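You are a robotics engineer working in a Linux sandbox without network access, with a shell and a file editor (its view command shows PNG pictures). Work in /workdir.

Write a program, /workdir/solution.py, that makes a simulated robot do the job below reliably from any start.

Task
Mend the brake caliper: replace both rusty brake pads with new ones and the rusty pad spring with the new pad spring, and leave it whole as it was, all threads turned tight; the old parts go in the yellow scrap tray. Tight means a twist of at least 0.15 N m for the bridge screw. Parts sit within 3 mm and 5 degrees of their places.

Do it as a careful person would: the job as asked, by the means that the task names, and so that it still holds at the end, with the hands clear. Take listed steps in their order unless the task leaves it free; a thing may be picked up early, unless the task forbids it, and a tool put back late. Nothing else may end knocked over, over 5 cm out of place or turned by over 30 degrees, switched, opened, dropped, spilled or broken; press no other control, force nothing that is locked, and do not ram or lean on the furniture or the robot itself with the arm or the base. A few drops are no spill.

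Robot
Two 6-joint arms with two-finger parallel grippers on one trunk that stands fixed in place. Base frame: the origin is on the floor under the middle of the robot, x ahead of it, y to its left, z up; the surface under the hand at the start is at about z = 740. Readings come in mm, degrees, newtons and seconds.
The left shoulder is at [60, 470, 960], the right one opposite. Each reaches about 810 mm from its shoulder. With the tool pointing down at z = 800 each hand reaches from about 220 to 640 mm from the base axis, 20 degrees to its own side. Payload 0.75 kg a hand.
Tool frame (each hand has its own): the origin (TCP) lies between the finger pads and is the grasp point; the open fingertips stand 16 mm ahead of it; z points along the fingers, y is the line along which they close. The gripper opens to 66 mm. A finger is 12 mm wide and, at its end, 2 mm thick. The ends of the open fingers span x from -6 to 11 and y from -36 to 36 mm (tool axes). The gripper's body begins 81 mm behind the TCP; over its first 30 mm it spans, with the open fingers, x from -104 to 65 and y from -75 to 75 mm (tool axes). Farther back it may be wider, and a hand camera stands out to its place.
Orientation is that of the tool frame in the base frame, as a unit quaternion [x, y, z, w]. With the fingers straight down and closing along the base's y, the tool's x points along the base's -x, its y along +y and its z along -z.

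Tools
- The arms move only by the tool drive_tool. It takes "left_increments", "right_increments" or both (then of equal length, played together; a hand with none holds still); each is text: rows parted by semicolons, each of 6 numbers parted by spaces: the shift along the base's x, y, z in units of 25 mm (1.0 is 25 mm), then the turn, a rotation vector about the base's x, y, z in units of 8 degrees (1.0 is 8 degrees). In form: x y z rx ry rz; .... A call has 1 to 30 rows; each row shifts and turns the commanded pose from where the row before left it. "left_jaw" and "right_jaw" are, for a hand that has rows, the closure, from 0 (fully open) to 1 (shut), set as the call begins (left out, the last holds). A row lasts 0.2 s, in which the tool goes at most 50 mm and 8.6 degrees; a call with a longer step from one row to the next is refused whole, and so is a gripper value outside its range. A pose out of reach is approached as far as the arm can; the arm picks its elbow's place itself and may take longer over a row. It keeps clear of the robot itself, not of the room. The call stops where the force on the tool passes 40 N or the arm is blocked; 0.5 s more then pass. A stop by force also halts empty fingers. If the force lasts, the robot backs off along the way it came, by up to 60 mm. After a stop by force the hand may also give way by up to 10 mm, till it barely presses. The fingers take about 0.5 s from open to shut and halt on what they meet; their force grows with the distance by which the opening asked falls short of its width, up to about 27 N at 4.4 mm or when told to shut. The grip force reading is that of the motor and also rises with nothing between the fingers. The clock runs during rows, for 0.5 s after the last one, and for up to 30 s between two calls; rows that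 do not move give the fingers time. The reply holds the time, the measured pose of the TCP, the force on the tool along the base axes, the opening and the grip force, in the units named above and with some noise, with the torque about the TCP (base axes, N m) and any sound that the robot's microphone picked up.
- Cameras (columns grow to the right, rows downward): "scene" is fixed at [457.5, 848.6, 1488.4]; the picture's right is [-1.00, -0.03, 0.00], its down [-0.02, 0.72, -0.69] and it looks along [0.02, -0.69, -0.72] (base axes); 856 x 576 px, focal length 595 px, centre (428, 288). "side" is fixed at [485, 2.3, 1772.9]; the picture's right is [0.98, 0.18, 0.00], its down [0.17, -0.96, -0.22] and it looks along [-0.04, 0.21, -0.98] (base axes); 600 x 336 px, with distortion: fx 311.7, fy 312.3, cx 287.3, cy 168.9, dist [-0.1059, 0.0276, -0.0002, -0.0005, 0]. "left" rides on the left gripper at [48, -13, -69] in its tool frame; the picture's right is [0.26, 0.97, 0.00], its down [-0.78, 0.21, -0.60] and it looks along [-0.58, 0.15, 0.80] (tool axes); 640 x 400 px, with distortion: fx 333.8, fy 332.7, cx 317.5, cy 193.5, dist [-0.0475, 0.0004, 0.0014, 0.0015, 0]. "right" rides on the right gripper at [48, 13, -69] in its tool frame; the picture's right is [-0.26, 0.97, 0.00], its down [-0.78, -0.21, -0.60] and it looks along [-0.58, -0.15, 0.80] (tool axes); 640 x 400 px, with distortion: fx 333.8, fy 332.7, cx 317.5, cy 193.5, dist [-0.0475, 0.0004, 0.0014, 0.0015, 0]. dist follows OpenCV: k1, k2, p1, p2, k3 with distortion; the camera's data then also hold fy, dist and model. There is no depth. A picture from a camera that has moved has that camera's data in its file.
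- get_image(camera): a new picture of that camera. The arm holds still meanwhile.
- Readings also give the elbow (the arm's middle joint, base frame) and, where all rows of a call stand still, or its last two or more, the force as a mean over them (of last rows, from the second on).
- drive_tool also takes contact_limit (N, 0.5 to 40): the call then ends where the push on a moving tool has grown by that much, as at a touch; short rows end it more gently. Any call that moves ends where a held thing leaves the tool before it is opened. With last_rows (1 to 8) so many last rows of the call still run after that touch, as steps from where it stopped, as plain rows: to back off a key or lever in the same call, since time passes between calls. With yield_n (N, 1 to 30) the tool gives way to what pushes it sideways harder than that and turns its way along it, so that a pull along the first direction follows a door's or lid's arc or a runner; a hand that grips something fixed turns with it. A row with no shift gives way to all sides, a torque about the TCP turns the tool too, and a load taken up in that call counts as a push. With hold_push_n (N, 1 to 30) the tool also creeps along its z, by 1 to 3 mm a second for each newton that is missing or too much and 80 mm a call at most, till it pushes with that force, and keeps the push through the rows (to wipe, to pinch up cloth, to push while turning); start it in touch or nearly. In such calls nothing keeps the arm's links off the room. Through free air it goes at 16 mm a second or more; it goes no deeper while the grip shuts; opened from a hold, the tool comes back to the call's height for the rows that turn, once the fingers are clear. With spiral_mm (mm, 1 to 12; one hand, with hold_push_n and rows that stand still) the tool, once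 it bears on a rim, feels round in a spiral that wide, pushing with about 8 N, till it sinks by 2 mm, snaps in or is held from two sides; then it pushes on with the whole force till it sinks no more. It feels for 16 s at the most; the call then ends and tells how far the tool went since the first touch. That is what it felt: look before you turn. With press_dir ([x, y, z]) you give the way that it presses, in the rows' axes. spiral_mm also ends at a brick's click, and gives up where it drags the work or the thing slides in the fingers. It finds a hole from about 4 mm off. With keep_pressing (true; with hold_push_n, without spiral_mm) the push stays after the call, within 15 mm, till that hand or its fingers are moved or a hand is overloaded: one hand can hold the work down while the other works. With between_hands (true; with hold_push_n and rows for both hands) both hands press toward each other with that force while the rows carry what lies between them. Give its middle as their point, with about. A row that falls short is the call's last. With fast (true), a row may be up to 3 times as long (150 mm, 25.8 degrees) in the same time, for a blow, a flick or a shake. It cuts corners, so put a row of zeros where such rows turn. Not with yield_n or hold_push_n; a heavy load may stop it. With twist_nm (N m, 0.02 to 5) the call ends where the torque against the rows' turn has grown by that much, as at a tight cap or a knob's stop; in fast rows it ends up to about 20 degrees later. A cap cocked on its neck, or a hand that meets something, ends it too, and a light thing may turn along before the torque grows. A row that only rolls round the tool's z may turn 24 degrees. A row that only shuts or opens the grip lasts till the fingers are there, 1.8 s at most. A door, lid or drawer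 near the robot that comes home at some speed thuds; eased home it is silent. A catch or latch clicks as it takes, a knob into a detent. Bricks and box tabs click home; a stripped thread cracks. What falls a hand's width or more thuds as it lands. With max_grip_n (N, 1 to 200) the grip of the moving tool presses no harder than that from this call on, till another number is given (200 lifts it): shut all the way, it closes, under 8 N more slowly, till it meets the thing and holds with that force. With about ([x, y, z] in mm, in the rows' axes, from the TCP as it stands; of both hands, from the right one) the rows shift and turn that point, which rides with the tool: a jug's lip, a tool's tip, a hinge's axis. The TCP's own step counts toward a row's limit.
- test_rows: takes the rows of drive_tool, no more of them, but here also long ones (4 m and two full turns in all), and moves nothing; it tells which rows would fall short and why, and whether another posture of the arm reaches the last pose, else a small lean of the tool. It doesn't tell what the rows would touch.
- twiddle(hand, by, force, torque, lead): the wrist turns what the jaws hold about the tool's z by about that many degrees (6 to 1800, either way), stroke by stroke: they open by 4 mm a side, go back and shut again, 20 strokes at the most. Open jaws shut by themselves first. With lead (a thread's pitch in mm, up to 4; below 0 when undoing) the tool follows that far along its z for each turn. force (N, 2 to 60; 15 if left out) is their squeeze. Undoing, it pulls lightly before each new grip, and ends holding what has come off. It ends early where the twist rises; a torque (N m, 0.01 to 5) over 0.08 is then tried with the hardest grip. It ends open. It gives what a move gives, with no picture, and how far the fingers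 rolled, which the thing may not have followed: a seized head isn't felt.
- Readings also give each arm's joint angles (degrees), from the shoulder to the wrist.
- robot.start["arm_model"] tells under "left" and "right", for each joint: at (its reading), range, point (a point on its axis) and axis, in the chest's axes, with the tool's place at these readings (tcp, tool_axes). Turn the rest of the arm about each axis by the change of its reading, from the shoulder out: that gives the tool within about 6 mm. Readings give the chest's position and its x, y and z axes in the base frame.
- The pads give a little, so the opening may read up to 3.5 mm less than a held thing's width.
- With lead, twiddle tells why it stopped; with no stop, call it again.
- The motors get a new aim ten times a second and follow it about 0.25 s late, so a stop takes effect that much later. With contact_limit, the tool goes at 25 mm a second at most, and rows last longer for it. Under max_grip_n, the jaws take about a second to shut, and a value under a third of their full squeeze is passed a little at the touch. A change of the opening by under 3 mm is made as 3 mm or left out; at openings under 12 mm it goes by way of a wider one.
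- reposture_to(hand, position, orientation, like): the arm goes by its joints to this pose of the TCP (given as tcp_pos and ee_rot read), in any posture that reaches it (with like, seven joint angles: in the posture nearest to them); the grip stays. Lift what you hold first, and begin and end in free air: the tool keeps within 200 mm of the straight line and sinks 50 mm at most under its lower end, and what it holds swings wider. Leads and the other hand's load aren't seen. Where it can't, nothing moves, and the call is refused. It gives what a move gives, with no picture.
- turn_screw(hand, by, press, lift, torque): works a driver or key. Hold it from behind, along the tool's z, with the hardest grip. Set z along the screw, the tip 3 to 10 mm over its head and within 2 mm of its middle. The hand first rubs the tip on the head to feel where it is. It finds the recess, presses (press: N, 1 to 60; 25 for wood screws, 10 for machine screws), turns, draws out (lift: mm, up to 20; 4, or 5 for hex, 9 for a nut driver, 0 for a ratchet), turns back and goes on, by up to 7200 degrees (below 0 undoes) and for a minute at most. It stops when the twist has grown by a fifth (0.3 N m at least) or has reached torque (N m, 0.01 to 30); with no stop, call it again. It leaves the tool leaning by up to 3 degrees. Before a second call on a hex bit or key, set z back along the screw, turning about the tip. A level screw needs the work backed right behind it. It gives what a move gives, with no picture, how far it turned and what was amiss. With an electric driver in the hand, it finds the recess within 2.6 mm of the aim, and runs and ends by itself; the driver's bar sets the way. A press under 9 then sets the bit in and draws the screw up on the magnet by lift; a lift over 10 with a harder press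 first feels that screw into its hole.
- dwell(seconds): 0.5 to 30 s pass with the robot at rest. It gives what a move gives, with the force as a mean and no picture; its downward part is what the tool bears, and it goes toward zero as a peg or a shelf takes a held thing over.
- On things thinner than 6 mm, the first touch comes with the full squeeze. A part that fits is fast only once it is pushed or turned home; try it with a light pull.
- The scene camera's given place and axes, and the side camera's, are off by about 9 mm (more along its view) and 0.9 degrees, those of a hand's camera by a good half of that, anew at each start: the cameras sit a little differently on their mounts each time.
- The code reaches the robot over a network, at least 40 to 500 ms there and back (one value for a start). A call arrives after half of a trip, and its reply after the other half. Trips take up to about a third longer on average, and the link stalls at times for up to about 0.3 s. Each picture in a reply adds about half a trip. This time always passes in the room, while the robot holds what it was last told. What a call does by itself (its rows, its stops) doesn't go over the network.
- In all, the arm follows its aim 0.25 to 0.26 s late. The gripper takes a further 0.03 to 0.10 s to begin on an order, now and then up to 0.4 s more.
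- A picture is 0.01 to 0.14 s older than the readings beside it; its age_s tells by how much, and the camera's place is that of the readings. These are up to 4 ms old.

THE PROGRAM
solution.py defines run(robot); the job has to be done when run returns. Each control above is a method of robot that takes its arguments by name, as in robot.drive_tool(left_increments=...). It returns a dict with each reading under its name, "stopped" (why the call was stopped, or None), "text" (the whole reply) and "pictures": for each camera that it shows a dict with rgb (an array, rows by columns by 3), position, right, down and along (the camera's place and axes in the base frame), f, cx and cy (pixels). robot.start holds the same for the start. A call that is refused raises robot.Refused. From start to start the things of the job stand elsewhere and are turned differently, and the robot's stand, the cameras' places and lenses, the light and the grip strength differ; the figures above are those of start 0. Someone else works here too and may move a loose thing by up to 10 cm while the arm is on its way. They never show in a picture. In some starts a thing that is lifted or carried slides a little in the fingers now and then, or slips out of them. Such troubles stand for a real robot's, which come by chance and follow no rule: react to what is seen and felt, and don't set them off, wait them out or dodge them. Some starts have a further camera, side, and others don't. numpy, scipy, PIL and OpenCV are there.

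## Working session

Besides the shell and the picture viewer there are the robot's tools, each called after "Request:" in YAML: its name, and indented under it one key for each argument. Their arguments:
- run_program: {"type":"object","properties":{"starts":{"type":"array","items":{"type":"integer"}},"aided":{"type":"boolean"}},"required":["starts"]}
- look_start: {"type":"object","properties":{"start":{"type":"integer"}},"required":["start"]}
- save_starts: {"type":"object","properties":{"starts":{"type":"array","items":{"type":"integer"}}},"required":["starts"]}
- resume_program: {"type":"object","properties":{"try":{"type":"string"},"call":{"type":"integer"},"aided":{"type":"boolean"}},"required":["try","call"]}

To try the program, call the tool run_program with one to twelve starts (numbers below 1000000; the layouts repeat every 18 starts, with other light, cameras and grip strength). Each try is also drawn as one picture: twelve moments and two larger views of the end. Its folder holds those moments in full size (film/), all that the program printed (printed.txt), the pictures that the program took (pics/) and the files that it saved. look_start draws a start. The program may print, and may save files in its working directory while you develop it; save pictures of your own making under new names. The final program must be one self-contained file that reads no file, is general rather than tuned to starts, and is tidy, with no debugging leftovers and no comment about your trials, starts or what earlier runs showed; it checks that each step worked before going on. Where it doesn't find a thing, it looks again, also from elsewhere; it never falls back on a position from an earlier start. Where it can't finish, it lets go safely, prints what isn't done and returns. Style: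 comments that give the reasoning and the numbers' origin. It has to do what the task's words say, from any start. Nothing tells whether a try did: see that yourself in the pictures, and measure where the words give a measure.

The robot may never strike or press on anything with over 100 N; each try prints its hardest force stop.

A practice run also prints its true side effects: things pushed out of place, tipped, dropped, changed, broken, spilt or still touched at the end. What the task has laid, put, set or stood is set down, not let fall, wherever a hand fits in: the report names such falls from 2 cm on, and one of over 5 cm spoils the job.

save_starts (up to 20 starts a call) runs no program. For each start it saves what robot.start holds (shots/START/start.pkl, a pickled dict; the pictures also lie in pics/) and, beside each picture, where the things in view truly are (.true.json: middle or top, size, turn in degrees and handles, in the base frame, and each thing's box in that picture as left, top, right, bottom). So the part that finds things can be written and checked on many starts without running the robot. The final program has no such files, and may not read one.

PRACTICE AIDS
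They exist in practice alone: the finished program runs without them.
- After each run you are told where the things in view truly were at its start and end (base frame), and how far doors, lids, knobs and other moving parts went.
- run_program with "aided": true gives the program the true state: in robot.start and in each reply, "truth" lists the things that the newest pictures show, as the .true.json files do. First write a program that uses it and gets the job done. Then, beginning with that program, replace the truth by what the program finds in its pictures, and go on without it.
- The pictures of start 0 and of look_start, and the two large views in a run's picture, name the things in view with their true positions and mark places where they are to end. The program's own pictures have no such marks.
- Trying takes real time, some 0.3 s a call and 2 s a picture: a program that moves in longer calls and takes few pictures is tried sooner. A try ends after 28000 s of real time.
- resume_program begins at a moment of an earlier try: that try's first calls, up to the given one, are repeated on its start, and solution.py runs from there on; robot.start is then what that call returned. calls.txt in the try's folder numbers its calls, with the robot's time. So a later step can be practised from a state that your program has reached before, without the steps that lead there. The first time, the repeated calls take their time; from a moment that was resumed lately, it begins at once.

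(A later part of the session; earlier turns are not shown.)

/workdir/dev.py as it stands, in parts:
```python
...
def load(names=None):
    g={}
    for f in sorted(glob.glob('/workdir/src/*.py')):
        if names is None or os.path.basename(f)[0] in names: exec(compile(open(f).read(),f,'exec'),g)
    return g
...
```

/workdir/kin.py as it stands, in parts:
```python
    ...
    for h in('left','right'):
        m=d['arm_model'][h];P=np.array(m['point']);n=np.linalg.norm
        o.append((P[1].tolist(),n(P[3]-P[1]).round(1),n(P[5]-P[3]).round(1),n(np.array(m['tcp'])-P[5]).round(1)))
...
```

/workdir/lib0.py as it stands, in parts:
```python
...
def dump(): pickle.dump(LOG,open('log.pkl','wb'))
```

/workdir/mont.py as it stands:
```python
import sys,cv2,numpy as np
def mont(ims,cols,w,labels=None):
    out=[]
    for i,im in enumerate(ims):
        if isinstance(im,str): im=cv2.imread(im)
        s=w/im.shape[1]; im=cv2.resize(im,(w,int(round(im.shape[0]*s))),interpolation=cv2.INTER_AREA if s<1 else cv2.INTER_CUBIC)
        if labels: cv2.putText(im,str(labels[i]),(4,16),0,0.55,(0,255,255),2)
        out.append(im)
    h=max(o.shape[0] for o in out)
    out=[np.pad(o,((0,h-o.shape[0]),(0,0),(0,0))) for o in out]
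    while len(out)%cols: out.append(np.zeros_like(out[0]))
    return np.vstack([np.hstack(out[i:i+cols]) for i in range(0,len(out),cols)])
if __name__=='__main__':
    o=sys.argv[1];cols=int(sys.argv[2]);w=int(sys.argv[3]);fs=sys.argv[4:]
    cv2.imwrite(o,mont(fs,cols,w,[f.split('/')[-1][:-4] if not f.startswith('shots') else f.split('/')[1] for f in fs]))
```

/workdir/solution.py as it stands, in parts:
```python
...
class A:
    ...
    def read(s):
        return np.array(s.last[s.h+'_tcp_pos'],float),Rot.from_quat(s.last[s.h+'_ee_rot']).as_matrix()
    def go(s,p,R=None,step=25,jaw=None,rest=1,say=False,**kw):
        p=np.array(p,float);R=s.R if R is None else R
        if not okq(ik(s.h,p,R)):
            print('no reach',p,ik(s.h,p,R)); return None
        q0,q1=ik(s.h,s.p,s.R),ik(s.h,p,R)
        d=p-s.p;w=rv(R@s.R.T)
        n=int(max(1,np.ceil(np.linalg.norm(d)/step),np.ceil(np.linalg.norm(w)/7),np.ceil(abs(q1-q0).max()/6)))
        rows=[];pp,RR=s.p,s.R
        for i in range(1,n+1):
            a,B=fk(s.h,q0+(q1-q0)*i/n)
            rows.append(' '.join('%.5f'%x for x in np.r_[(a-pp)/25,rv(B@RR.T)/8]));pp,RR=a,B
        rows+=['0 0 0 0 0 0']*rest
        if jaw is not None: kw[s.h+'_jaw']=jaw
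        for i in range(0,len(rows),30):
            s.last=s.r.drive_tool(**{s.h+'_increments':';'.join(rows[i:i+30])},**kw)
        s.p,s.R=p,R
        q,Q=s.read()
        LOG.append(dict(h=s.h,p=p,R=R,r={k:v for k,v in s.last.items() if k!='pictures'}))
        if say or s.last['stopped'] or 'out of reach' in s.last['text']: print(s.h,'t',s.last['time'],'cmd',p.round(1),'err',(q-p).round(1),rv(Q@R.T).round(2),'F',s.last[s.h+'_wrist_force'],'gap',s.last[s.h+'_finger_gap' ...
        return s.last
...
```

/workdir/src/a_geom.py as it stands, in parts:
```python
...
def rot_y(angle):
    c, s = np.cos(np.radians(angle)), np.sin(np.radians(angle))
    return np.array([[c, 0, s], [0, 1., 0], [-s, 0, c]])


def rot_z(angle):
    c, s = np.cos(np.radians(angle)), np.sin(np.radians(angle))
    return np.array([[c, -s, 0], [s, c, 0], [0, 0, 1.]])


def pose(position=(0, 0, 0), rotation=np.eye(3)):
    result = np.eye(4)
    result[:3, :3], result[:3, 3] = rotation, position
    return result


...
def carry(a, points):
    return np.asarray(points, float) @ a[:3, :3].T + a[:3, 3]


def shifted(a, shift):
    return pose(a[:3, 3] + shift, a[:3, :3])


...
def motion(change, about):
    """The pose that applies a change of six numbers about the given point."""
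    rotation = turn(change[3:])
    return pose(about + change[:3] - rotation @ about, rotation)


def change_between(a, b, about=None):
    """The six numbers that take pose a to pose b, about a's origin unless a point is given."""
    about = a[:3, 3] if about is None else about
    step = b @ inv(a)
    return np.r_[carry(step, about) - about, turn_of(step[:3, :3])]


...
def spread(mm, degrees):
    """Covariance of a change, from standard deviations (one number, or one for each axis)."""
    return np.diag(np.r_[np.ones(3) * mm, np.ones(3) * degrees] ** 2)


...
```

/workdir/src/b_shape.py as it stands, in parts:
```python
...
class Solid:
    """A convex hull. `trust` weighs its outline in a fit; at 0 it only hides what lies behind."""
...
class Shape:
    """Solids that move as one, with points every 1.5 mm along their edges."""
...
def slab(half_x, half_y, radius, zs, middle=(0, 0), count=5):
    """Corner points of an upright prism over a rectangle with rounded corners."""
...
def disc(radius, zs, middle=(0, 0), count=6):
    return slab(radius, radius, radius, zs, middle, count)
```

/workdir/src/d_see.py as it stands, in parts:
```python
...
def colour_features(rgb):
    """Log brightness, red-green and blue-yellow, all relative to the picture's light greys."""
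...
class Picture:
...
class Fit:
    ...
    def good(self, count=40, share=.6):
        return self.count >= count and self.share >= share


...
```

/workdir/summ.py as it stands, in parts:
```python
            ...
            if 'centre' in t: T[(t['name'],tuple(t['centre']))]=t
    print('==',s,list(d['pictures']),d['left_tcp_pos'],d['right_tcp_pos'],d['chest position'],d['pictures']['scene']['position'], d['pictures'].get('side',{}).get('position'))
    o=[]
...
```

```bash
cd /workdir; cat > src/c_parts.py <<'E'

# ---------------------------------------------------------------------------------------------
# The things of the job. Sizes are in mm, measured by fitting these solids to close pictures.
# Fixtures have their origin on the bench under their middle; loose parts as noted.
# ---------------------------------------------------------------------------------------------

BENCH = 740.        # height of the bench top, from the task
DECK = 96.          # the caliper's machined top face, over the bench
SCREW_SPAN = 56.    # each threaded hole lies this far along the caliper from its middle
PAD_SEAT = 18.5     # a seated pad's middle lies this far from the disc's middle plane
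PAD_HEIGHT = 76.    # and this high over the bench

# Paint, then mean and deviation of colour_features() for it.
PAINTS = [(GREY, (-.1, 0, 0), (.3, .04, .07)), (DARK, (-1.3, 0, 0), (.35, .06, .08)),
          (YELLOW, (-.45, .17, -1.1), (.35, .08, .35)), (RED, (-.8, 1.0, -.5), (.3, .3, .2)),
          (RUST, (-1., .35, -.4), (.35, .1, .14)), (BLUE, (-.6, -.55, .85), (.35, .2, .25)),
          (TEAL, (-.85, -.45, .35), (.3, .13, .1)), (GREEN, (-.6, -.7, -.2), (.3, .2, .12))]


def across(points):
    """Lays an upright prism along x: its outline then spans y and z."""
    return points[:, [2, 0, 1]]


def finger_solids(gap):
    """Both fingers at an opening, in the tool's axes: a wedge to the tip, and the bow behind it."""
    y = gap / 2
    wedge = np.vstack([box((-2, 8), (y, y + 1.7), [16]), box((-16.6, 16.1), (y + 4, y + 19.7), [-25])])
    bow = np.vstack([box((-17.5, 17), (y + 4, y + 21), [-23]), box((-22, 20), [y + 38], [-36]),
                     box((-36, 27), (y + 9, y + 42), [-80])])
    return [Solid(points * (1, side, 1), DARK, trust)
            for side in (1, -1) for points, trust in ((wedge, 1), (bow, 0))]


def caliper_shape():
    """Lengthwise along y. The window for the pads is 52 by 84; four pieces surround it."""
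    face = slab(37.9, 67.7, 6.5, (DECK - .4, DECK - .2))
    body = np.vstack([slab(38, 67.8, 6.5, [DECK - .4]), slab(40.7, 70.5, 10, [DECK - 3.2]),
                      slab(41.7, 71.5, 10, (44, DECK - 6)), slab(38.7, 68.5, 10, [39])])
    solids = [Solid(box((-61.7, 61.7), (-103.8, 103.8), (0, 9.7)), TEAL),
              Solid(box((-11, 11), (-72, 72), (9, 70)), GREY, 0)]
    for side in (1, -1):
        for points, paint, trust, back in ((face, GREY, 1, 0), (body, RED, .3, .3)):
            for axis, half in ((0, 26), (1, 42)):
                outer = points[side * points[:, axis] > 0]
                inner = outer.copy()
                inner[:, axis] = side * (half + back)
                solids.append(Solid(np.vstack([outer, inner]), paint, trust))
        solids += [Solid(box((side * 26, side * 26.3), (-42, 42), (40, DECK - .4)), DARK, 0),
                   Solid(box((-26, 26), (side * 42, side * 42.3), (40, DECK - .4)), DARK, 0),
                   Solid(np.vstack([box((-10, 10), [side * 60, side * 72], (9, 57)),
                                    box((-10, 10), [side * 90], (9, 35))]), GREY, 0),
                   Solid(disc(4, (DECK - 1, DECK - .1), (0, side * SCREW_SPAN)), DARK, 0)]
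        for end in (1, -1):
            piston = np.vstack([disc(20.7, (side * 36, side * 52.2), (end * 21, 66), 4),
                                disc(17.7, [side * 55.2], (end * 21, 66), 4)])
            solids += [Solid(across(piston), RED, .2),
                       Solid(across(disc(6.4, (side * 38, side * 50.4), (end * 58, 76), 3)), DARK, .1),
                       Solid(disc(5.3, (9.7, 14), (side * 49.3, end * 91.3), 3), GREY, .3)]
    return Shape(solids)


def rack_shape():
    """The rack of new pads; its two slots run along y."""
    return Shape([Solid(box((-42, 42), (-50, 50), (0, 19.5)), DARK),
                  Solid(box((-42, 42), (-66, 66), (0, 3)), DARK),
                  *(Solid(disc(5.3, (3, 8), (0, y), 3), GREY, .3) for y in (-58, 58))])


def key_shape():
    """The hex key in its block, about the key's shaft; the block runs along +y."""
    handle = np.vstack([slab(37.7, 8.7, 6, (100, 112)), slab(34.7, 4.7, 3, (96, 116))])
    return Shape([Solid(box((-14, 14), (-16, 114), (0, 34.5)), GREY, 0),
                  Solid(box((-14, 14), (-32, 130), (0, 8)), GREY, 0),
                  Solid(disc(3.2, (34, 90), count=3), DARK), Solid(handle, GREEN),
                  Solid(disc(6, (83.5, 98), count=3), GREEN, .2),
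                  *(Solid(disc(4.6, (34.4, 34.6), (0, y)), DARK) for y in (62, 98))])


def pad_shape(plate, lining):
    """Origin in the middle of its 14 x 82 x 64 box; the lining faces +x, the tab is on top."""
    return Shape([Solid(across(slab(41, 22.9, 4.2, (-7, -2.3), (0, -9.1), 4)), plate),
                  Solid(across(slab(13.9, 15.9, 4.5, (-7, -2.3), (0, 15.9), 4)), plate),
                  Solid(across(slab(38.5, 22, 4, (-2.3, 6.8), (0, -9), 4)), lining, .15)])


def bridge_shape():
    """Origin between its feet, level with their soles; lengthwise along y."""
    bar = np.vstack([slab(13.05, 69.2, 13, (9, 15), count=7), slab(12, 68.2, 12, (8, 16), count=7)])
    return Shape([Solid(bar, YELLOW),
                  *(Solid(disc(11.9, (0, 8.5), (0, y)), YELLOW) for y in (-SCREW_SPAN, SCREW_SPAN))])


def screw_shape():
    """Origin under the head, 13 wide and 8 high; the M8 shank reaches 25 down from there."""
    return Shape([Solid(np.vstack([disc(6.5, (0, 7.5)), disc(5.9, [8.1])]), DARK),
                  Solid(disc(3.9, (-25, 0), count=4), DARK)])


def spring_shape(paint):
    """Origin under its middle; two flat wings along y and a hump between them."""
    return Shape([Solid(box((-19, 19), (-40, 40), (0, 1)), paint),
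                  Solid(box((-19, 19), (-8, 8), (1, 13)), paint)])

E
cat > src/e_arm.py <<'E'

# ---------------------------------------------------------------------------------------------
# The arms. Joint angles here: azimuth, upper arm from upright, elbow bend, forearm roll, wrist
# bend, tool roll. All zero is the arm stretched straight up.
# ---------------------------------------------------------------------------------------------

DOWN = np.diag([-1., 1, -1])        # fingers straight down, closing along the base's y
TIP = np.array([2., 0, 16])         # between the fingertips, in the tool's axes
FULL_GAP = 66.
# The ranges of robot.start["arm_model"] in these angles, less a margin for sag. The elbow keeps
# 17 degrees of bend, since a stretched arm cannot correct its reach.
LOWEST = np.array([-170, -85, 17, -165, 12, -168.])
HIGHEST = np.array([170, 78.5, 160, 165, 121, 168.])
# Half of the band in which each joint's friction holds it still, from reversing small steps.
FRICTION = np.array([.15, .8, .38, .15, .2, .15])
STILL = "0 0 0 0 0 0"


class Trouble(Exception):
    """A step did not work."""


class Arm:
    """One arm: its kinematics, its calibration and moves that land where they are meant to."""

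    def __init__(self, robot, side):
        self.robot, self.side = robot, side
        model = robot.start["arm_model"][side]
        points = np.array(model["point"])
        self.shoulder = points[1] + np.round(robot.start["chest position"])
        self.links = [norm(b - a) for a, b in
                      ((points[1], points[3]), (points[3], points[5]), (points[5], model["tcp"]))]
        self.slack, self.jaw, self.held = np.zeros(6), 0., None
        self.joints = self.aim = self.inverse(self.reading(robot.start))
        self.note(robot.start)
        self.mount = inv(self.reading(robot.start)) @ Picture(robot.start["pictures"][side]).given
        # Joint offsets (6), shoulder shift (3), sag of shoulder and elbow (2), camera mount (6),
        # and what is left over near the posture of the last picture (6).
        self.errors, self.seen_at = np.zeros(23), self.joints

    def reading(self, reply):
        return pose(reply[self.side + "_tcp_pos"],
                    Rotation.from_quat(reply[self.side + "_ee_rot"]).as_matrix())

    def chain(self, q):
        """Elbow, wrist and the tool's pose, as the motors would report them."""
        base = rot_z(q[0])
        upper, fore = base @ rot_y(q[1]), base @ rot_y(q[1] + q[2])
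        tool = fore @ rot_z(q[3]) @ rot_y(q[4]) @ rot_z(q[5])
        elbow = self.shoulder + self.links[0] * upper[:, 2]
        wrist = elbow + self.links[1] * fore[:, 2]
        return elbow, wrist, pose(wrist + self.links[2] * tool[:, 2], tool)

    def forward(self, q):
        return self.chain(q)[2]

    def inverse(self, tool):
        """Joints for a reported pose, elbow up; beyond reach, the elbow comes out straight."""
        upper, fore, hand = self.links
        wrist = tool[:3, 3] - hand * tool[:3, 2] - self.shoulder
        far = norm(wrist)
        angles = np.degrees(np.arccos(np.clip(
            [wrist[2] / far, (far ** 2 + upper ** 2 - fore ** 2) / (2 * upper * far),
             (far ** 2 - upper ** 2 - fore ** 2) / (2 * upper * fore)], -1, 1)))
        q = [np.degrees(np.arctan2(wrist[1], wrist[0])), angles[0] - angles[1], angles[2]]
        m = (rot_z(q[0]) @ rot_y(q[1] + q[2])).T @ tool[:3, :3]
        return np.r_[q, np.degrees([np.arctan2(m[1, 2], m[0, 2]), np.arccos(np.clip(m[2, 2], -1, 1)),
                                    np.arctan2(m[2, 1], -m[2, 0])])]

    def nearness(self, q):
        return np.exp(-.5 * np.sum(((q - self.seen_at) / (15, 15, 25, 25, 25, 80)) ** 2))

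    def tool(self, q=None, errors=None):
        """The true pose of the tool at these joint readings."""
        q = self.joints if q is None else q
        errors = self.errors if errors is None else errors
        bent = q + errors[:6]
        bent[1:3] += errors[9:11] * (np.sin(np.radians([q[1], q[1] + q[2]])) - (.75, 1))
        tool = shifted(self.forward(bent), errors[6:9])
        return motion(errors[17:] * self.nearness(q), tool[:3, 3]) @ tool

    def camera(self, q=None, errors=None):
        errors = self.errors if errors is None else errors
        return self.tool(q, errors) @ motion(errors[11:17], TIP) @ self.mount

    def joints_for(self, tool):
        """The readings at which the tool truly has this pose; None if the arm cannot take it."""
        q = self.inverse(shifted(tool, -self.errors[6:9])) - self.errors[:6]
        for _ in range(2):
            q = self.inverse(tool @ inv(self.tool(q)) @ self.forward(q))
        return q if np.all((q >= LOWEST) & (q <= HIGHEST)) else None

    def note(self, reply):
        self.reply = reply
        self.gap = reply[self.side + "_finger_gap"]
        self.moved_to(self.inverse(self.reading(reply)))

    def moved_to(self, q):
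        self.slack = self.slack - (q - self.joints)
        self.joints = q

    def drive(self, aims, jaw=None, rest=0, **options):
        """Plays joint aims, one a row. Returns the reason if the robot stopped the call."""
        poses = [self.forward(q) for q in (self.aim, *aims)]
        rows = [" ".join("%.5f" % x for x in change_between(a, b) / (25, 25, 25, 8, 8, 8))
                for a, b in zip(poses, poses[1:])] + [STILL] * rest
        if jaw is not None:
            self.jaw = options[self.side + "_jaw"] = float(np.clip(jaw, 0, 1))
        lead = self.aim - self.joints - self.slack
        for first in range(0, len(rows), 30):
            options[self.side + "_increments"] = ";".join(rows[first:first + 30])
            reply = self.robot.drive_tool(**options)
            stopped = reply["stopped"] or ("out of reach" in reply["text"] and "out of reach")
            if stopped:
                break
        if len(aims):
            self.slack, self.aim = self.slack + aims[-1] - self.aim, aims[-1]
        self.note(reply)
        if stopped:
            self.slack, self.aim = np.zeros(6), self.joints + lead
        return stopped

    def follow(self, path, **options):
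        """Moves the joints along a path, the aims leading each joint by its friction."""
        self.slack = np.clip(self.slack, -1.3 * FRICTION, 1.3 * FRICTION)
        aims, slack, last = [], self.slack, self.joints
        for q in path:
            step = q - last
            wanted = np.sign(step) * np.maximum(FRICTION, np.sign(step) * slack)
            slack = slack + (wanted - slack) * np.clip(abs(step) / .08, 0, 1)
            aims.append(self.aim + q - self.joints + slack - self.slack)
            last = q
        return self.drive(aims, **options)

    def line(self, target, pace=15., start=None):
        """Joints along the straight way to a pose, `pace` mm and at most 5 degrees apart."""
        start = self.tool() if start is None else start
        change = change_between(start, target)
        count = int(max(norm(change[:3]) / pace, norm(change[3:]) / 5)) + 1
        path = [self.joints_for(motion(change * (k + 1) / count, start[:3, 3]) @ start)
                for k in range(count)]
        if any(q is None for q in path):
            raise Trouble("the %s arm cannot reach %s" % (self.side, target[:3, 3].round()))
        return path

    def sweep(self, q, start=None):
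        """Joints along the even way to q, in steps that keep a row under its limits."""
        start = self.joints if start is None else start
        count = int(abs(q - start) @ (1.2, 1.2, 1, 1, 1, 1) / 6.5) + 1
        return [start + (q - start) * (k + 1) / count for k in range(count)]

    def miss(self, target, point=TIP):
        """How far a point of the tool is from where the target pose puts it, and the turn left."""
        tool = self.tool()
        return change_between(tool, target, carry(tool, point))

    def settle(self, target, within=.5, point=TIP, tries=7):
        """Nudges the tool in free air until it is at the pose; friction leaves it short at first."""
        for _ in range(tries):
            miss = self.miss(target, point)
            if norm(miss[:3]) < within and norm(miss[3:]) < within:
                return True
            self.follow(self.line(target))
        return norm(self.miss(target, point)[:3]) < 2 * within

    def open_to(self, gap, **options):
        return self.drive([], jaw=1 - gap / FULL_GAP, rest=1, **options)

E
cat > src/f_cell.py <<'E'

# ---------------------------------------------------------------------------------------------
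# What the program believes about the work cell, and how pictures correct it.
# ---------------------------------------------------------------------------------------------

# Deviations of Arm.errors before any picture: the task's figures for the joints and the camera's
# mount, and what such a model leaves unexplained (0.4 mm, 0.15 degrees).
ARM_DOUBT = np.r_[1.2, 1.2, 1.5, 3, 3, 3, 4, 4, 3, .7, .7, 6, 4, 6, .4, .4, .4, .4, .4, .4, .15, .15, .15]


class Thing:
    """A shape at a place. While an arm holds it, `place` is in that tool's axes."""

    def __init__(self, name, shape, place=None):
        self.name, self.shape, self.place, self.arm = name, shape, place, None

    def now(self):
        return self.arm.tool() @ self.place if self.arm else self.place


class Cell:
    """A Kalman filter over both arms' errors and the fixtures' places (x, y, yaw)."""

    def __init__(self, robot):
        self.robot = robot
        self.arms = [Arm(robot, side) for side in ("left", "right")]
        self.caliper, self.rack, self.key = self.fixtures = [
            Thing("caliper", caliper_shape()), Thing("rack", rack_shape()), Thing("hex key", key_shape())]
        self.parts = []
        self.state = np.zeros(46 + 9)
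        self.doubt = np.diag(np.r_[ARM_DOUBT, ARM_DOUBT, np.tile([12, 12, 3], 3)] ** 2)
        for k, arm in enumerate(self.arms):
            arm.span = slice(23 * k, 23 * k + 23)
            arm.errors = self.state[arm.span]
        for k, fixture in enumerate(self.fixtures):
            fixture.span = slice(46 + 3 * k, 49 + 3 * k)

    def fixture_place(self, fixture, state):
        x, y, yaw = state[fixture.span]
        return pose((x, y, BENCH), rot_z(yaw))

    def put(self, fixture, x, y, yaw):
        self.state[fixture.span] = x, y, yaw
        fixture.place = self.fixture_place(fixture, self.state)

    def scenery(self, arm, without=()):
        """Everything that the arm's camera may see, its own fingers included."""
        return [(Shape(finger_solids(round(arm.gap, 1))), arm.tool())] + [
            (thing.shape, thing.now()) for thing in self.fixtures + self.parts
            if thing.place is not None and thing not in without]

    def snap(self, arm):
        """A picture from the hand; the arm's left-over error is carried on to this posture."""
        picture = Picture(self.robot.get_image(camera=arm.side)["pictures"][arm.side])
        arm.moved_to(arm.inverse(picture.given @ inv(arm.mount)))
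        kept, local = arm.nearness(arm.joints) * .95, np.arange(arm.span.stop - 6, arm.span.stop)
        self.state[local] *= kept
        self.doubt[local] *= kept
        self.doubt[:, local] *= kept
        self.doubt[local, local] += (1 - kept ** 2) * ARM_DOUBT[-6:] ** 2
        arm.seen_at = arm.joints
        return picture

    def learn(self, picture, arm, shapes, others, place_of, about, count=40):
        """Fits shapes whose place in the base frame is place_of(state), and corrects the state."""
        camera, place = arm.camera(), place_of(self.state)

        def apparent(state):
            return camera @ inv(arm.camera(errors=state[arm.span])) @ place_of(state)

        slopes = np.array([change_between(place, apparent(self.state + .01 * nudge), about)
                           for nudge in np.eye(len(self.state))]).T * 100
        expected = slopes @ self.doubt @ slopes.T + spread(.1, .05)
        distance = norm(about - camera[:3, 3])
        unsure = np.sqrt(np.trace(expected[:3, :3])) * picture.focal[0] / distance > 5
        result = fit(picture, camera, shapes, others, expected, about, search=unsure)
        change = change_between(np.eye(4), result.step, about)
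        if not result.good(count) or change @ np.linalg.solve(expected, change) > 60:
            return False
        gain = self.doubt @ slopes.T @ np.linalg.inv(expected)
        self.state += gain @ change
        self.doubt -= gain @ (expected - result.covariance) @ gain.T
        for fixture in self.fixtures:
            if fixture.place is not None:
                old, fixture.place = fixture.place, self.fixture_place(fixture, self.state)
                for part in self.parts:
                    if getattr(part, "rests_on", None) is fixture:
                        part.place = fixture.place @ inv(old) @ part.place
        return True

    def learn_fingers(self, picture, arm):
        """The fingers' outline tells how the camera sits on its mount."""
        return self.learn(picture, arm, self.scenery(arm)[:1], [],
                          lambda state: arm.tool(errors=state[arm.span]), carry(arm.tool(), TIP))

    def learn_fixture(self, picture, arm, fixture, along=()):
        """A fixture's outline, with that of the parts `along`, tells where the hand truly is."""
        shapes = [(thing.shape, thing.place) for thing in (fixture, *along)]
        about = carry(fixture.place, (0, 0, fixture.shape.corners[:, 2].max()))
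        return self.learn(picture, arm, shapes, self.scenery(arm, (fixture, *along)),
                          lambda state: self.fixture_place(fixture, state), about)

E
cat > build.sh <<'E'
#!/bin/bash
# usage: build.sh main.py  -> solution.py
cd /workdir; cat src/*.py $@ > solution.py; python3 -m py_compile solution.py
E
chmod +x build.sh
cat > x_common.py <<'E'

import pickle
np.set_printoptions(precision=2, suppress=True, linewidth=200)
def truth(r, name):
    t = r.get('truth'); t = t['things'] if isinstance(t, dict) else t
    return [x for x in t or [] if x['name'] == name]
def brief(r):
    keep = [l for l in r['text'].split('\n') if not l.startswith(('chest', 'left_joint', 'right_joint', 'left_elbow', 'right_elbow', 'left joints', 'right joints'))]
    return ' | '.join(keep)
def xsetup(robot):
    cell = Cell(robot); s = robot.start
    b = truth(s, 'pad bridge')[0]['centre']
    cell.put(cell.caliper, b[0], b[1], 0); cell.put(cell.rack, b[0] + 50, b[1] - 260, 0); cell.put(cell.key, b[0] - 155, b[1] - 314, 0)
    C = cell.caliper.place
    def part(n, sh, pl, on):
        t = Thing(n, sh, on.place @ pl); t.rests_on = on; cell.parts.append(t); return t
    cell.bridge = part('bridge', bridge_shape(), pose((0, 0, DECK)), cell.caliper)
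    cell.screws = [part('screw', screw_shape(), pose((0, y, DECK + 16)), cell.caliper) for y in (56, -56)]
    cell.old = [part('old pad', pad_shape(RUST, RUST), pose((k * PAD_SEAT, 0, PAD_HEIGHT), rot_z(90 + 90 * k)), cell.caliper) for k in (-1, 1)]
    cell.oldspring = part('old spring', spring_shape(RUST), pose((0, 0, 90)), cell.caliper)
    cell.new = [part('new pad', pad_shape(BLUE, DARK), pose((k * 27, 0, 36)), cell.rack) for k in (-1, 1)]
    for a in cell.arms:
        print('fingers', cell.learn_fingers(Picture(s['pictures'][a.side]), a), a.errors[11:17])
    return cell
def xgo(a, T):
    q = a.joints_for(T); assert q is not None, T
    a.follow(a.sweep(q))
def xlook(cell, a, along=()):
    p = cell.snap(a); t0 = a.tool()
    ok = cell.learn_fixture(p, a, cell.caliper, along)
    print('look', ok, change_between(t0, a.tool()))
    return p
E
cat > x1.py <<'E'
def run(robot):
    cell = xsetup(robot); a = cell.arms[0]
    C = lambda: cell.caliper.place
    al = [cell.bridge, *cell.screws]
    for d, R in (((-20, 0, 220), DOWN), ((-20, 0, 170), rot_z(-40) @ rot_y(-15) @ DOWN), ((0, 56, 150), DOWN)):
        xgo(a, C() @ pose(d, R)); xlook(cell, a, al)
    print(a.errors, cell.state[46:])
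    a.open_to(24)
    for z in (145, 129.5):
        T = C() @ pose((0, 56, z), DOWN)
        a.follow(a.line(T, 6))
        for k in range(4):
            print(a.miss(T), a.slack); a.follow(a.line(T))
        print(a.miss(T)); xlook(cell, a, al[:1]); print(a.miss(T))
    for k in range(5):
        r = robot.twiddle(hand='left', by=-360, force=60, lead=-1.25); print(brief(r)); a.note(r); print(a.miss(T))
        r = robot.get_image(camera='left'); print(truth(r, 'bridge screw'))
E
./build.sh x_common.py x1.py
```

```text
(no output)
```

Request:
run_program:
  starts: [0]
  aided: true

```text
start 0: the program ran to its end; ended at 131 s after 29 calls; force stops 0; side effects: bc bridge is still touched; bc screw0 is still touched; picture: runs/004_start0/film.png
truly, at the start (base frame, mm): new brake pad middle [498.0, -110.0, 776.0], turned -90.0 degrees; new brake pad middle [552.0, -110.0, 776.0], turned -90.0 degrees; new pad spring middle [417.0, -27.0, 746.0], turned 41.0 degrees; pad bridge middle [475.0, 150.0, 844.0], turned -90.0 degrees; bridge screw middle [475.0, 206.0, 843.0], turned -90.0 degrees; bridge screw middle [475.0, 94.0, 843.0], turned -90.0 degrees; rusty brake pad middle [456.0, 150.0, 816.0], turned -90.0 degrees; rusty brake pad middle [493.0, 150.0, 816.0], turned 90.0 degrees; rusty pad spring middle [475.0, 150.0, 836.0], turned -90.0 degrees; scrap top [485.0, 430.0, 744.0], turned -88.0 degrees; green t-handle hex key middle [320.0, -164.0, 800.0], turned -180.0 degrees; yellow scrap tray middle [485.0, 430.0, 760.0], turned -88.0 degrees
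truly, at the end (base frame, mm): new brake pad middle [498.0, -110.0, 776.0], turned -90.0 degrees; new brake pad middle [552.0, -110.0, 776.0], turned -90.0 degrees; new pad spring middle [417.0, -27.0, 746.0], turned 41.0 degrees; pad bridge middle [475.0, 150.0, 844.0], turned -90.0 degrees; bridge screw middle [475.0, 206.0, 844.0], turned 174.0 degrees; rusty brake pad middle [456.0, 150.0, 816.0], turned -90.0 degrees; rusty brake pad middle [493.0, 150.0, 816.0], turned 90.0 degrees; rusty pad spring middle [475.0, 150.0, 836.0], turned -90.0 degrees; scrap top [485.0, 430.0, 744.0], turned -88.0 degrees; yellow scrap tray middle [485.0, 430.0, 760.0], turned -88.0 degrees; green t-handle hex key middle [320.0, -164.0, 800.0], turned -180.0 degrees; caliper leaflet middle [774.0, 314.0, 873.0], turned -104.0 degrees
ight_tcp_pos: [289.0, -9.6, 1056.8] | right_ee_rot: [-0.003, 1.0, -0.01, -0.004] | right_wrist_force: [-0.2, -0.4, 0.0] | right_mean force: [-0.11, -0.03, -0.09] | right_moment: [0.01, -0.02, 0.01] | right_finger_gap: 65.9 | right_gripper_force: 0.1 | fingers rolled: 0.0 | strokes: 0 | stopped: the jaws are shut, and hold nothing
[  1.34   1.56   1.8    2.61   0.38 -87.52]
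[{'name': 'bridge screw', 'centre': [475.0, 206.0, 844.0], 'size': [13.0, 13.0, 33.0], 'yaw': 174.0, 'tilt': 0, 'foot_top_z': [828.0, 861.0]}, {'name': 'bridge screw', 'centre': [475.0, 94.0, 843.0], 'size': [13.0, 13.0, 33.0], 'yaw': -90.0, 'tilt': 0, 'foot_top_z': [827.0, 860.0]}]
time: 128.8 | left_tcp_pos: [471.8, 201.3, 867.2] | left_ee_rot: [-0.698, 0.714, -0.035, 0.028] | left_wrist_force: [-0.7, 1.0, 2.0] | left_mean force: [-0.7, -0.14, 0.97] | left_moment: [0.15, 0.15, -0.02] | left_finger_gap: 17.8 | left_gripper_force: 27.5 | right_tcp_pos: [289.0, -9.6, 1056.8] | right_ee_rot: [-0.003, 1.0, -0.01, -0.004] | right_wrist_force: [-1.0, -0.6, -0.6] | right_mean force: [-0.4, 0.01, -0.07] | right_moment: [0.02, -0.01, 0.0] | right_finger_gap: 65.9 | right_gripper_force: 0.0 | fingers rolled: 0.0 | strokes: 0 | stopped: the jaws are shut, and hold nothing
[  1.34   1.56   1.8    2.61   0.38 -87.52]
[{'name': 'bridge screw', 'centre': [475.0, 206.0, 844.0], 'size': [13.0, 13.0, 33.0], 'yaw': 174.0, 'tilt': 0, 'foot_top_z': [828.0, 861.0]}, {'name': 'bridge screw', 'centre': [475.0, 94.0, 843.0], 'size': [13.0, 13.0, 33.0], 'yaw': -90.0, 'tilt': 0, 'foot_top_z': [827.0, 860.0]}]
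time: 131.1 | left_tcp_pos: [471.8, 201.3, 867.2] | left_ee_rot: [-0.698, 0.714, -0.035, 0.028] | left_wrist_force: [-0.5, -0.4, 1.5] | left_mean force: [-0.84, 0.07, 1.22] | left_moment: [0.11, 0.15, -0.04] | left_finger_gap: 17.8 | left_gripper_force: 27.2 | right_tcp_pos: [289.1, -9.6, 1056.8] | right_ee_rot: [-0.003, 1.0, -0.01, -0.004] | right_wrist_force: [-0.7, -1.2, -0.4] | right_mean force: [-0.17, -0.2, -0.05] | right_moment: [-0.04, 0.0, 0.02] | right_finger_gap: 65.9 | right_gripper_force: 0.0 | fingers rolled: 0.0 | strokes: 0 | stopped: the jaws are shut, and hold nothing
[  1.34   1.56   1.8    2.61   0.38 -87.52]
[{'name': 'bridge screw', 'centre': [475.0, 206.0, 844.0], 'size': [13.0, 13.0, 33.0], 'yaw': 174.0, 'tilt': 0, 'foot_top_z': [828.0, 861.0]}, {'name': 'bridge screw', 'centre': [475.0, 94.0, 843.0], 'size': [13.0, 13.0, 33.0], 'yaw': -90.0, 'tilt': 0, 'foot_top_z': [827.0, 860.0]}]
```

```bash
cd /workdir; sed -e 's/right_[a-z_ ]*: [^|]*| //g' runs/004_start0/printed.txt | cut -c1-520 | head -36; python3 mont.py v/a.png 3 600 $(ls runs/004_start0/pics/*left.png | tail -n +5 | head -6)
```

```text
fingers True [ 4.73  1.71 -6.23 -0.36 -0.11  0.1 ]
fingers True [12.64 -2.35 -7.06  0.35 -0.03 -0.09]
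look True [-8.52  0.61  2.19 -1.06  3.38 -0.75]
look True [ 1.37  0.57 -0.42  0.33 -0.17 -1.05]
look True [ 0.26 -0.03 -0.54  0.02  0.14 -0.38]
[ 0.67  0.12 -0.48 -2.9   2.45  3.13  0.66  0.47 -0.08  0.11 -0.23  4.73  1.72 -6.22 -0.34 -0.09  0.12 -0.05  0.01 -0.29  0.02  0.06  0.01] [ 469.07  145.75   -0.02  525.   -110.      0.    320.   -164.      0.  ]
[-0.27 -0.82  1.66 -0.03 -0.23  0.01] [ 0.05  0.58 -0.45 -0.09 -0.23  0.  ]
[-1.27 -0.08  1.34 -0.05  0.11  0.12] [-0.19 -1.04  0.18  0.04 -0.07 -0.27]
[ 0.79 -0.7   1.07  0.08 -0.11  0.12] [-0.27 -0.95  0.01 -0.01  0.43 -0.43]
[ 1.14 -0.58  1.86 -0.15 -0.24  0.12] [-0.18  0.71 -0.61  0.15  0.29 -0.3 ]
[-0.31  0.45 -1.1  -0.05 -0.01 -0.32]
look True [0.09 0.17 0.05 0.03 0.04 0.05]
[-0.11  0.58 -1.09 -0.12 -0.06 -0.25]
[ 0.28 -0.5   1.53 -0.02  0.1  -0.34] [ 0.11  0.83  0.01 -0.15  0.21  0.52]
[ 0.22 -0.64  1.81 -0.11 -0.02  0.24] [ 0.1   0.74 -0.59 -0.24  0.44 -0.02]
[ 0.2   0.46 -0.06  0.02 -0.25 -0.08] [ 0.06 -0.95 -0.21 -0.03 -0.07 -0.14]
[ 0.12 -0.18  0.5  -0.   -0.02 -0.1 ] [ 0.02 -0.96  0.29  0.16 -0.12 -0.03]
[-0.1  -0.65  0.23 -0.11  0.1   0.36]
look True [-0.32 -0.06 -0.04  0.04 -0.01 -0.01]
[ 0.12 -0.3   0.21 -0.22  0.15  0.45]
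time: 89.8 | left_tcp_pos: [473.3, 202.8, 868.0] | left_ee_rot: [0.899, -0.435, 0.043, -0.014] | left_wrist_force: [4.9, -3.1, 1.4] | left_mean force: [3.93, -3.0, 1.4] | left_moment: [0.27, 0.22, 0.02] | left_finger_gap: 65.9 | left_gripper_force: 0.0 | fingers rolled: -272.0 | strokes: 3
[  -1.48   -0.3     0.9     3.02   -0.67 -127.16]
[{'name': 'bridge screw', 'centre': [475.0, 206.0, 844.0], 'size': [13.0, 13.0, 33.0], 'yaw': 174.0, 'tilt': 0, 'foot_top_z': [828.0, 861.0]}, {'name': 'bridge screw', 'centre': [475.0, 94.0, 843.0], 'size': [13.0, 13.0, 33.0], 'yaw': -90.0, 'tilt': 0, 'foot_top_z': [827.0, 860.0]}]
time: 124.1 | left_tcp_pos: [471.8, 201.3, 867.2] | left_ee_rot: [-0.698, 0.714, -0.035, 0.028] | left_wrist_force: [-0.3, -0.9, 1.0] | left_mean force: [-0.18, -0.38, 1.21] | left_moment: [0.2, 0.21, -0.01] | left_finger_gap: 17.8 | left_gripper_force: 27.5 | fingers rolled: -1.0 | strokes: 1 | stopped: the grip shut on nothing
[  1.34   1.56   1.8    2.61   0.38 -87.52]
[{'name': 'bridge screw', 'centre': [475.0, 206.0, 844.0], 'size': [13.0, 13.0, 33.0], 'yaw': 174.0, 'tilt': 0, 'foot_top_z': [828.0, 861.0]}, {'name': 'bridge screw', 'centre': [475.0, 94.0, 843.0], 'size': [13.0, 13.0, 33.0], 'yaw': -90.0, 'tilt': 0, 'foot_top_z': [827.0, 860.0]}]
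time: 126.4 | left_tcp_pos: [471.8, 201.3, 867.2] | left_ee_rot: [-0.698, 0.714, -0.035, 0.028] | left_wrist_force: [-0.3, 0.2, 1.6] | left_mean force: [-0.52, -0.35, 1.12] | left_moment: [0.15, 0.2, -0.02] | left_finger_gap: 17.8 | left_gripper_force: 27.1 | fingers rolled: 0.0 | strokes: 0 | stopped: the jaws are shut, and hold nothing
[  1.34   1.56   1.8    2.61   0.38 -87.52]
[{'name': 'bridge screw', 'centre': [475.0, 206.0, 844.0], 'size': [13.0, 13.0, 33.0], 'yaw': 174.0, 'tilt': 0, 'foot_top_z': [828.0, 861.0]}, {'name': 'bridge screw', 'centre': [475.0, 94.0, 843.0], 'size': [13.0, 13.0, 33.0], 'yaw': -90.0, 'tilt': 0, 'foot_top_z': [827.0, 860.0]}]
time: 128.8 | left_tcp_pos: [471.8, 201.3, 867.2] | left_ee_rot: [-0.698, 0.714, -0.035, 0.028] | left_wrist_force: [-0.7, 1.0, 2.0] | left_mean force: [-0.7, -0.14, 0.97] | left_moment: [0.15, 0.15, -0.02] | left_finger_gap: 17.8 | left_gripper_force: 27.5 | fingers rolled: 0.0 | strokes: 0 | stopped: the jaws are shut, and hold nothing
[  1.34   1.56   1.8    2.61   0.38 -87.52]
[{'name': 'bridge screw', 'centre': [475.0, 206.0, 844.0], 'size': [13.0, 13.0, 33.0], 'yaw': 174.0, 'tilt': 0, 'foot_top_z': [828.0, 861.0]}, {'name': 'bridge screw', 'centre': [475.0, 94.0, 843.0], 'size': [13.0, 13.0, 33.0], 'yaw': -90.0, 'tilt': 0, 'foot_top_z': [827.0, 860.0]}]
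time: 131.1 | left_tcp_pos: [471.8, 201.3, 867.2] | left_ee_rot: [-0.698, 0.714, -0.035, 0.028] | left_wrist_force: [-0.5, -0.4, 1.5] | left_mean force: [-0.84, 0.07, 1.22] | left_moment: [0.11, 0.15, -0.04] | left_finger_gap: 17.8 | left_gripper_force: 27.2 | fingers rolled: 0.0 | strokes: 0 | stopped: the jaws are shut, and hold nothing
[  1.34   1.56   1.8    2.61   0.38 -87.52]
[{'name': 'bridge screw', 'centre': [475.0, 206.0, 844.0], 'size': [13.0, 13.0, 33.0], 'yaw': 174.0, 'tilt': 0, 'foot_top_z': [828.0, 861.0]}, {'name': 'bridge screw', 'centre': [475.0, 94.0, 843.0], 'size': [13.0, 13.0, 33.0], 'yaw': -90.0, 'tilt': 0, 'foot_top_z': [827.0, 860.0]}]
```

View /workdir/v/a.png

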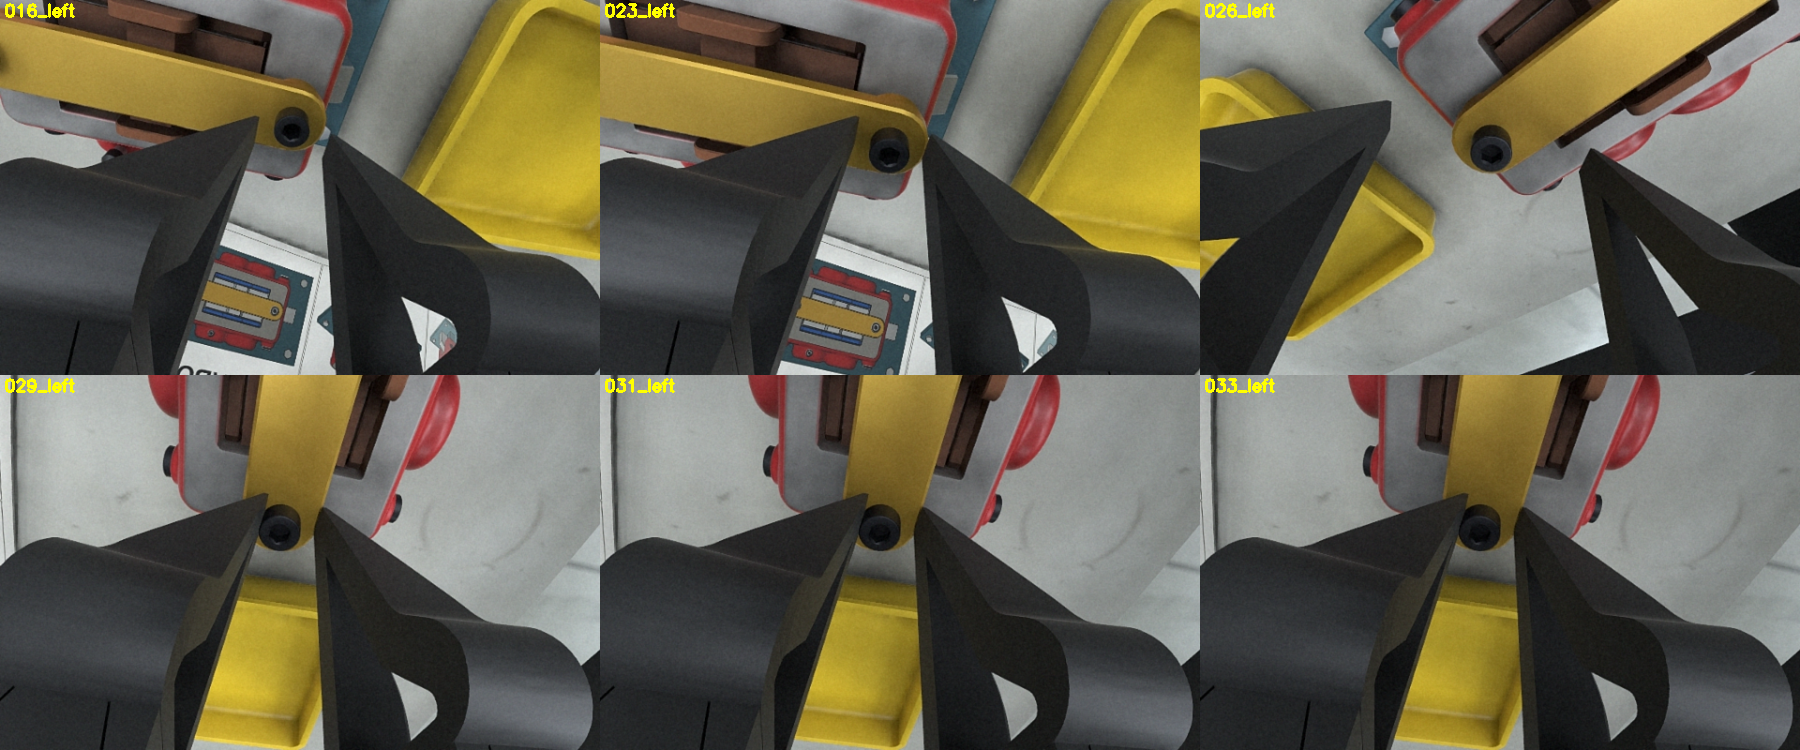

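```bash
cd /workdir; cat > x2.py <<'E'
def run(robot):
    a = Arm(robot, 'left'); L = []
    xgo(a, pose((475, 120, 920), rot_z(-40) @ DOWN))
    def rec(tag): L.append((tag, a.reply['time'], a.aim.copy(), a.joints.copy(), a.reply['left_wrist_force'], a.reply['left_moment']))
    for k in range(4): a.drive([], rest=3); rec('w')
    for j, st in enumerate((.12, .3, .25, .2, .2, .2)):
        for s in [1] * 9 + [-1] * 12 + [1] * 5:
            a.drive([a.aim + np.eye(6)[j] * st * s]); rec('j%d' % j)
        for k in range(3): a.drive([], rest=3); rec('w')
    for s in (3, -3):
        a.drive([a.aim + np.eye(6)[1] * s]); rec('big')
        for k in range(6): a.drive([], rest=1 + 3 * k); rec('w')
    pickle.dump(L, open('log.pkl', 'wb'))
E
./build.sh x_common.py x2.py
```

```text
(no output)
```

Request:
run_program:
  starts: [4]

```text
start 4: the program ran to its end; ended at 252 s after 193 calls; force stops 0; side effects: none; picture: runs/005_start4/film.png
truly, at the start (base frame, mm): new brake pad middle [498.0, -210.0, 776.0], turned -90.0 degrees; new brake pad middle [552.0, -210.0, 776.0], turned -90.0 degrees; new pad spring middle [430.0, -100.0, 746.0], turned 155.0 degrees; pad bridge middle [475.0, 50.0, 844.0], turned -90.0 degrees; bridge screw middle [475.0, 106.0, 843.0], turned -90.0 degrees; bridge screw middle [475.0, -6.0, 843.0], turned -90.0 degrees; rusty brake pad middle [456.0, 50.0, 816.0], turned -90.0 degrees; rusty brake pad middle [494.0, 50.0, 816.0], turned 90.0 degrees; rusty pad spring middle [475.0, 50.0, 836.0], turned -90.0 degrees; scrap top [485.0, 330.0, 744.0], turned -88.0 degrees; green t-handle hex key middle [320.0, -264.0, 800.0], turned -180.0 degrees; yellow scrap tray middle [485.0, 330.0, 760.0],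 turned -88.0 degrees
truly, at the end (base frame, mm): new brake pad middle [498.0, -210.0, 776.0], turned -90.0 degrees; new brake pad middle [552.0, -210.0, 776.0], turned -90.0 degrees; new pad spring middle [430.0, -100.0, 746.0], turned 155.0 degrees; pad bridge middle [475.0, 50.0, 844.0], turned -90.0 degrees; bridge screw middle [475.0, 106.0, 843.0], turned -90.0 degrees; rusty brake pad middle [456.0, 50.0, 816.0], turned -90.0 degrees; rusty brake pad middle [494.0, 50.0, 816.0], turned 90.0 degrees; rusty pad spring middle [475.0, 50.0, 836.0], turned -90.0 degrees; scrap top [485.0, 330.0, 744.0], turned -88.0 degrees; yellow scrap tray middle [485.0, 330.0, 760.0], turned -88.0 degrees; green t-handle hex key middle [320.0, -264.0, 800.0], turned -180.0 degrees; caliper leaflet middle [756.0, 80.0, 873.0], turned -87.0 degrees
```

```bash
cd /workdir; cat > plot.py <<'E'
import cv2,numpy as np
COL=[(0,0,220),(0,150,0),(220,0,0),(0,160,200),(200,0,200),(160,160,0),(0,0,0)]
def plot(Y,w=1500,h=300,X=None,title='',ylim=None):
    Y=np.array(Y,float);Y=Y.reshape(len(Y),-1);im=np.full((h,w,3),255,np.uint8);X=np.arange(len(Y)) if X is None else np.array(X,float)
    lo,hi=ylim or (np.nanmin(Y),np.nanmax(Y));hi+=1e-6
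    fy=lambda y:h-10-(y-lo)/(hi-lo)*(h-20);fx=lambda x:40+(x-X.min())/(np.ptp(X)+1e-9)*(w-50)
    st=10**np.floor(np.log10((hi-lo)/3));st*=2 if (hi-lo)/st>14 else 1
    for y in np.arange(np.ceil(lo/st)*st,hi,st): cv2.line(im,(40,int(fy(y))),(w,int(fy(y))),(225,)*3);cv2.putText(im,'%.3g'%round(y,6),(0,int(fy(y))+4),0,.35,(0,0,0))
    for k in range(Y.shape[1]):
        P=np.c_[fx(X),fy(Y[:,k])].astype(np.int32);cv2.polylines(im,[P],False,COL[k%7],1,cv2.LINE_AA)
        for p in P: cv2.circle(im,tuple(p),2,COL[k%7],-1)
    cv2.putText(im,title,(50,14),0,.5,(0,0,0));return im
E
python3 -c "
import pickle,glob;from plot import *
L=pickle.load(open(sorted(glob.glob('runs/*/log.pkl'))[-1],'rb'))
A=np.array([l[2] for l in L]);Q=np.array([l[3] for l in L]);print(L[-1][1],Q[0])
cv2.imwrite('v/a.png',np.vstack([plot(A-A[0],h=220,title='aim: red green blue orange magenta cyan'),plot(Q-Q[0],h=400,title='q'),plot([l[4] for l in L],h=180)]))"
```

```text
252.1 [-39.79361769  53.4090635   42.16723063  -0.82484681  85.34432804
  -0.09643692]
```

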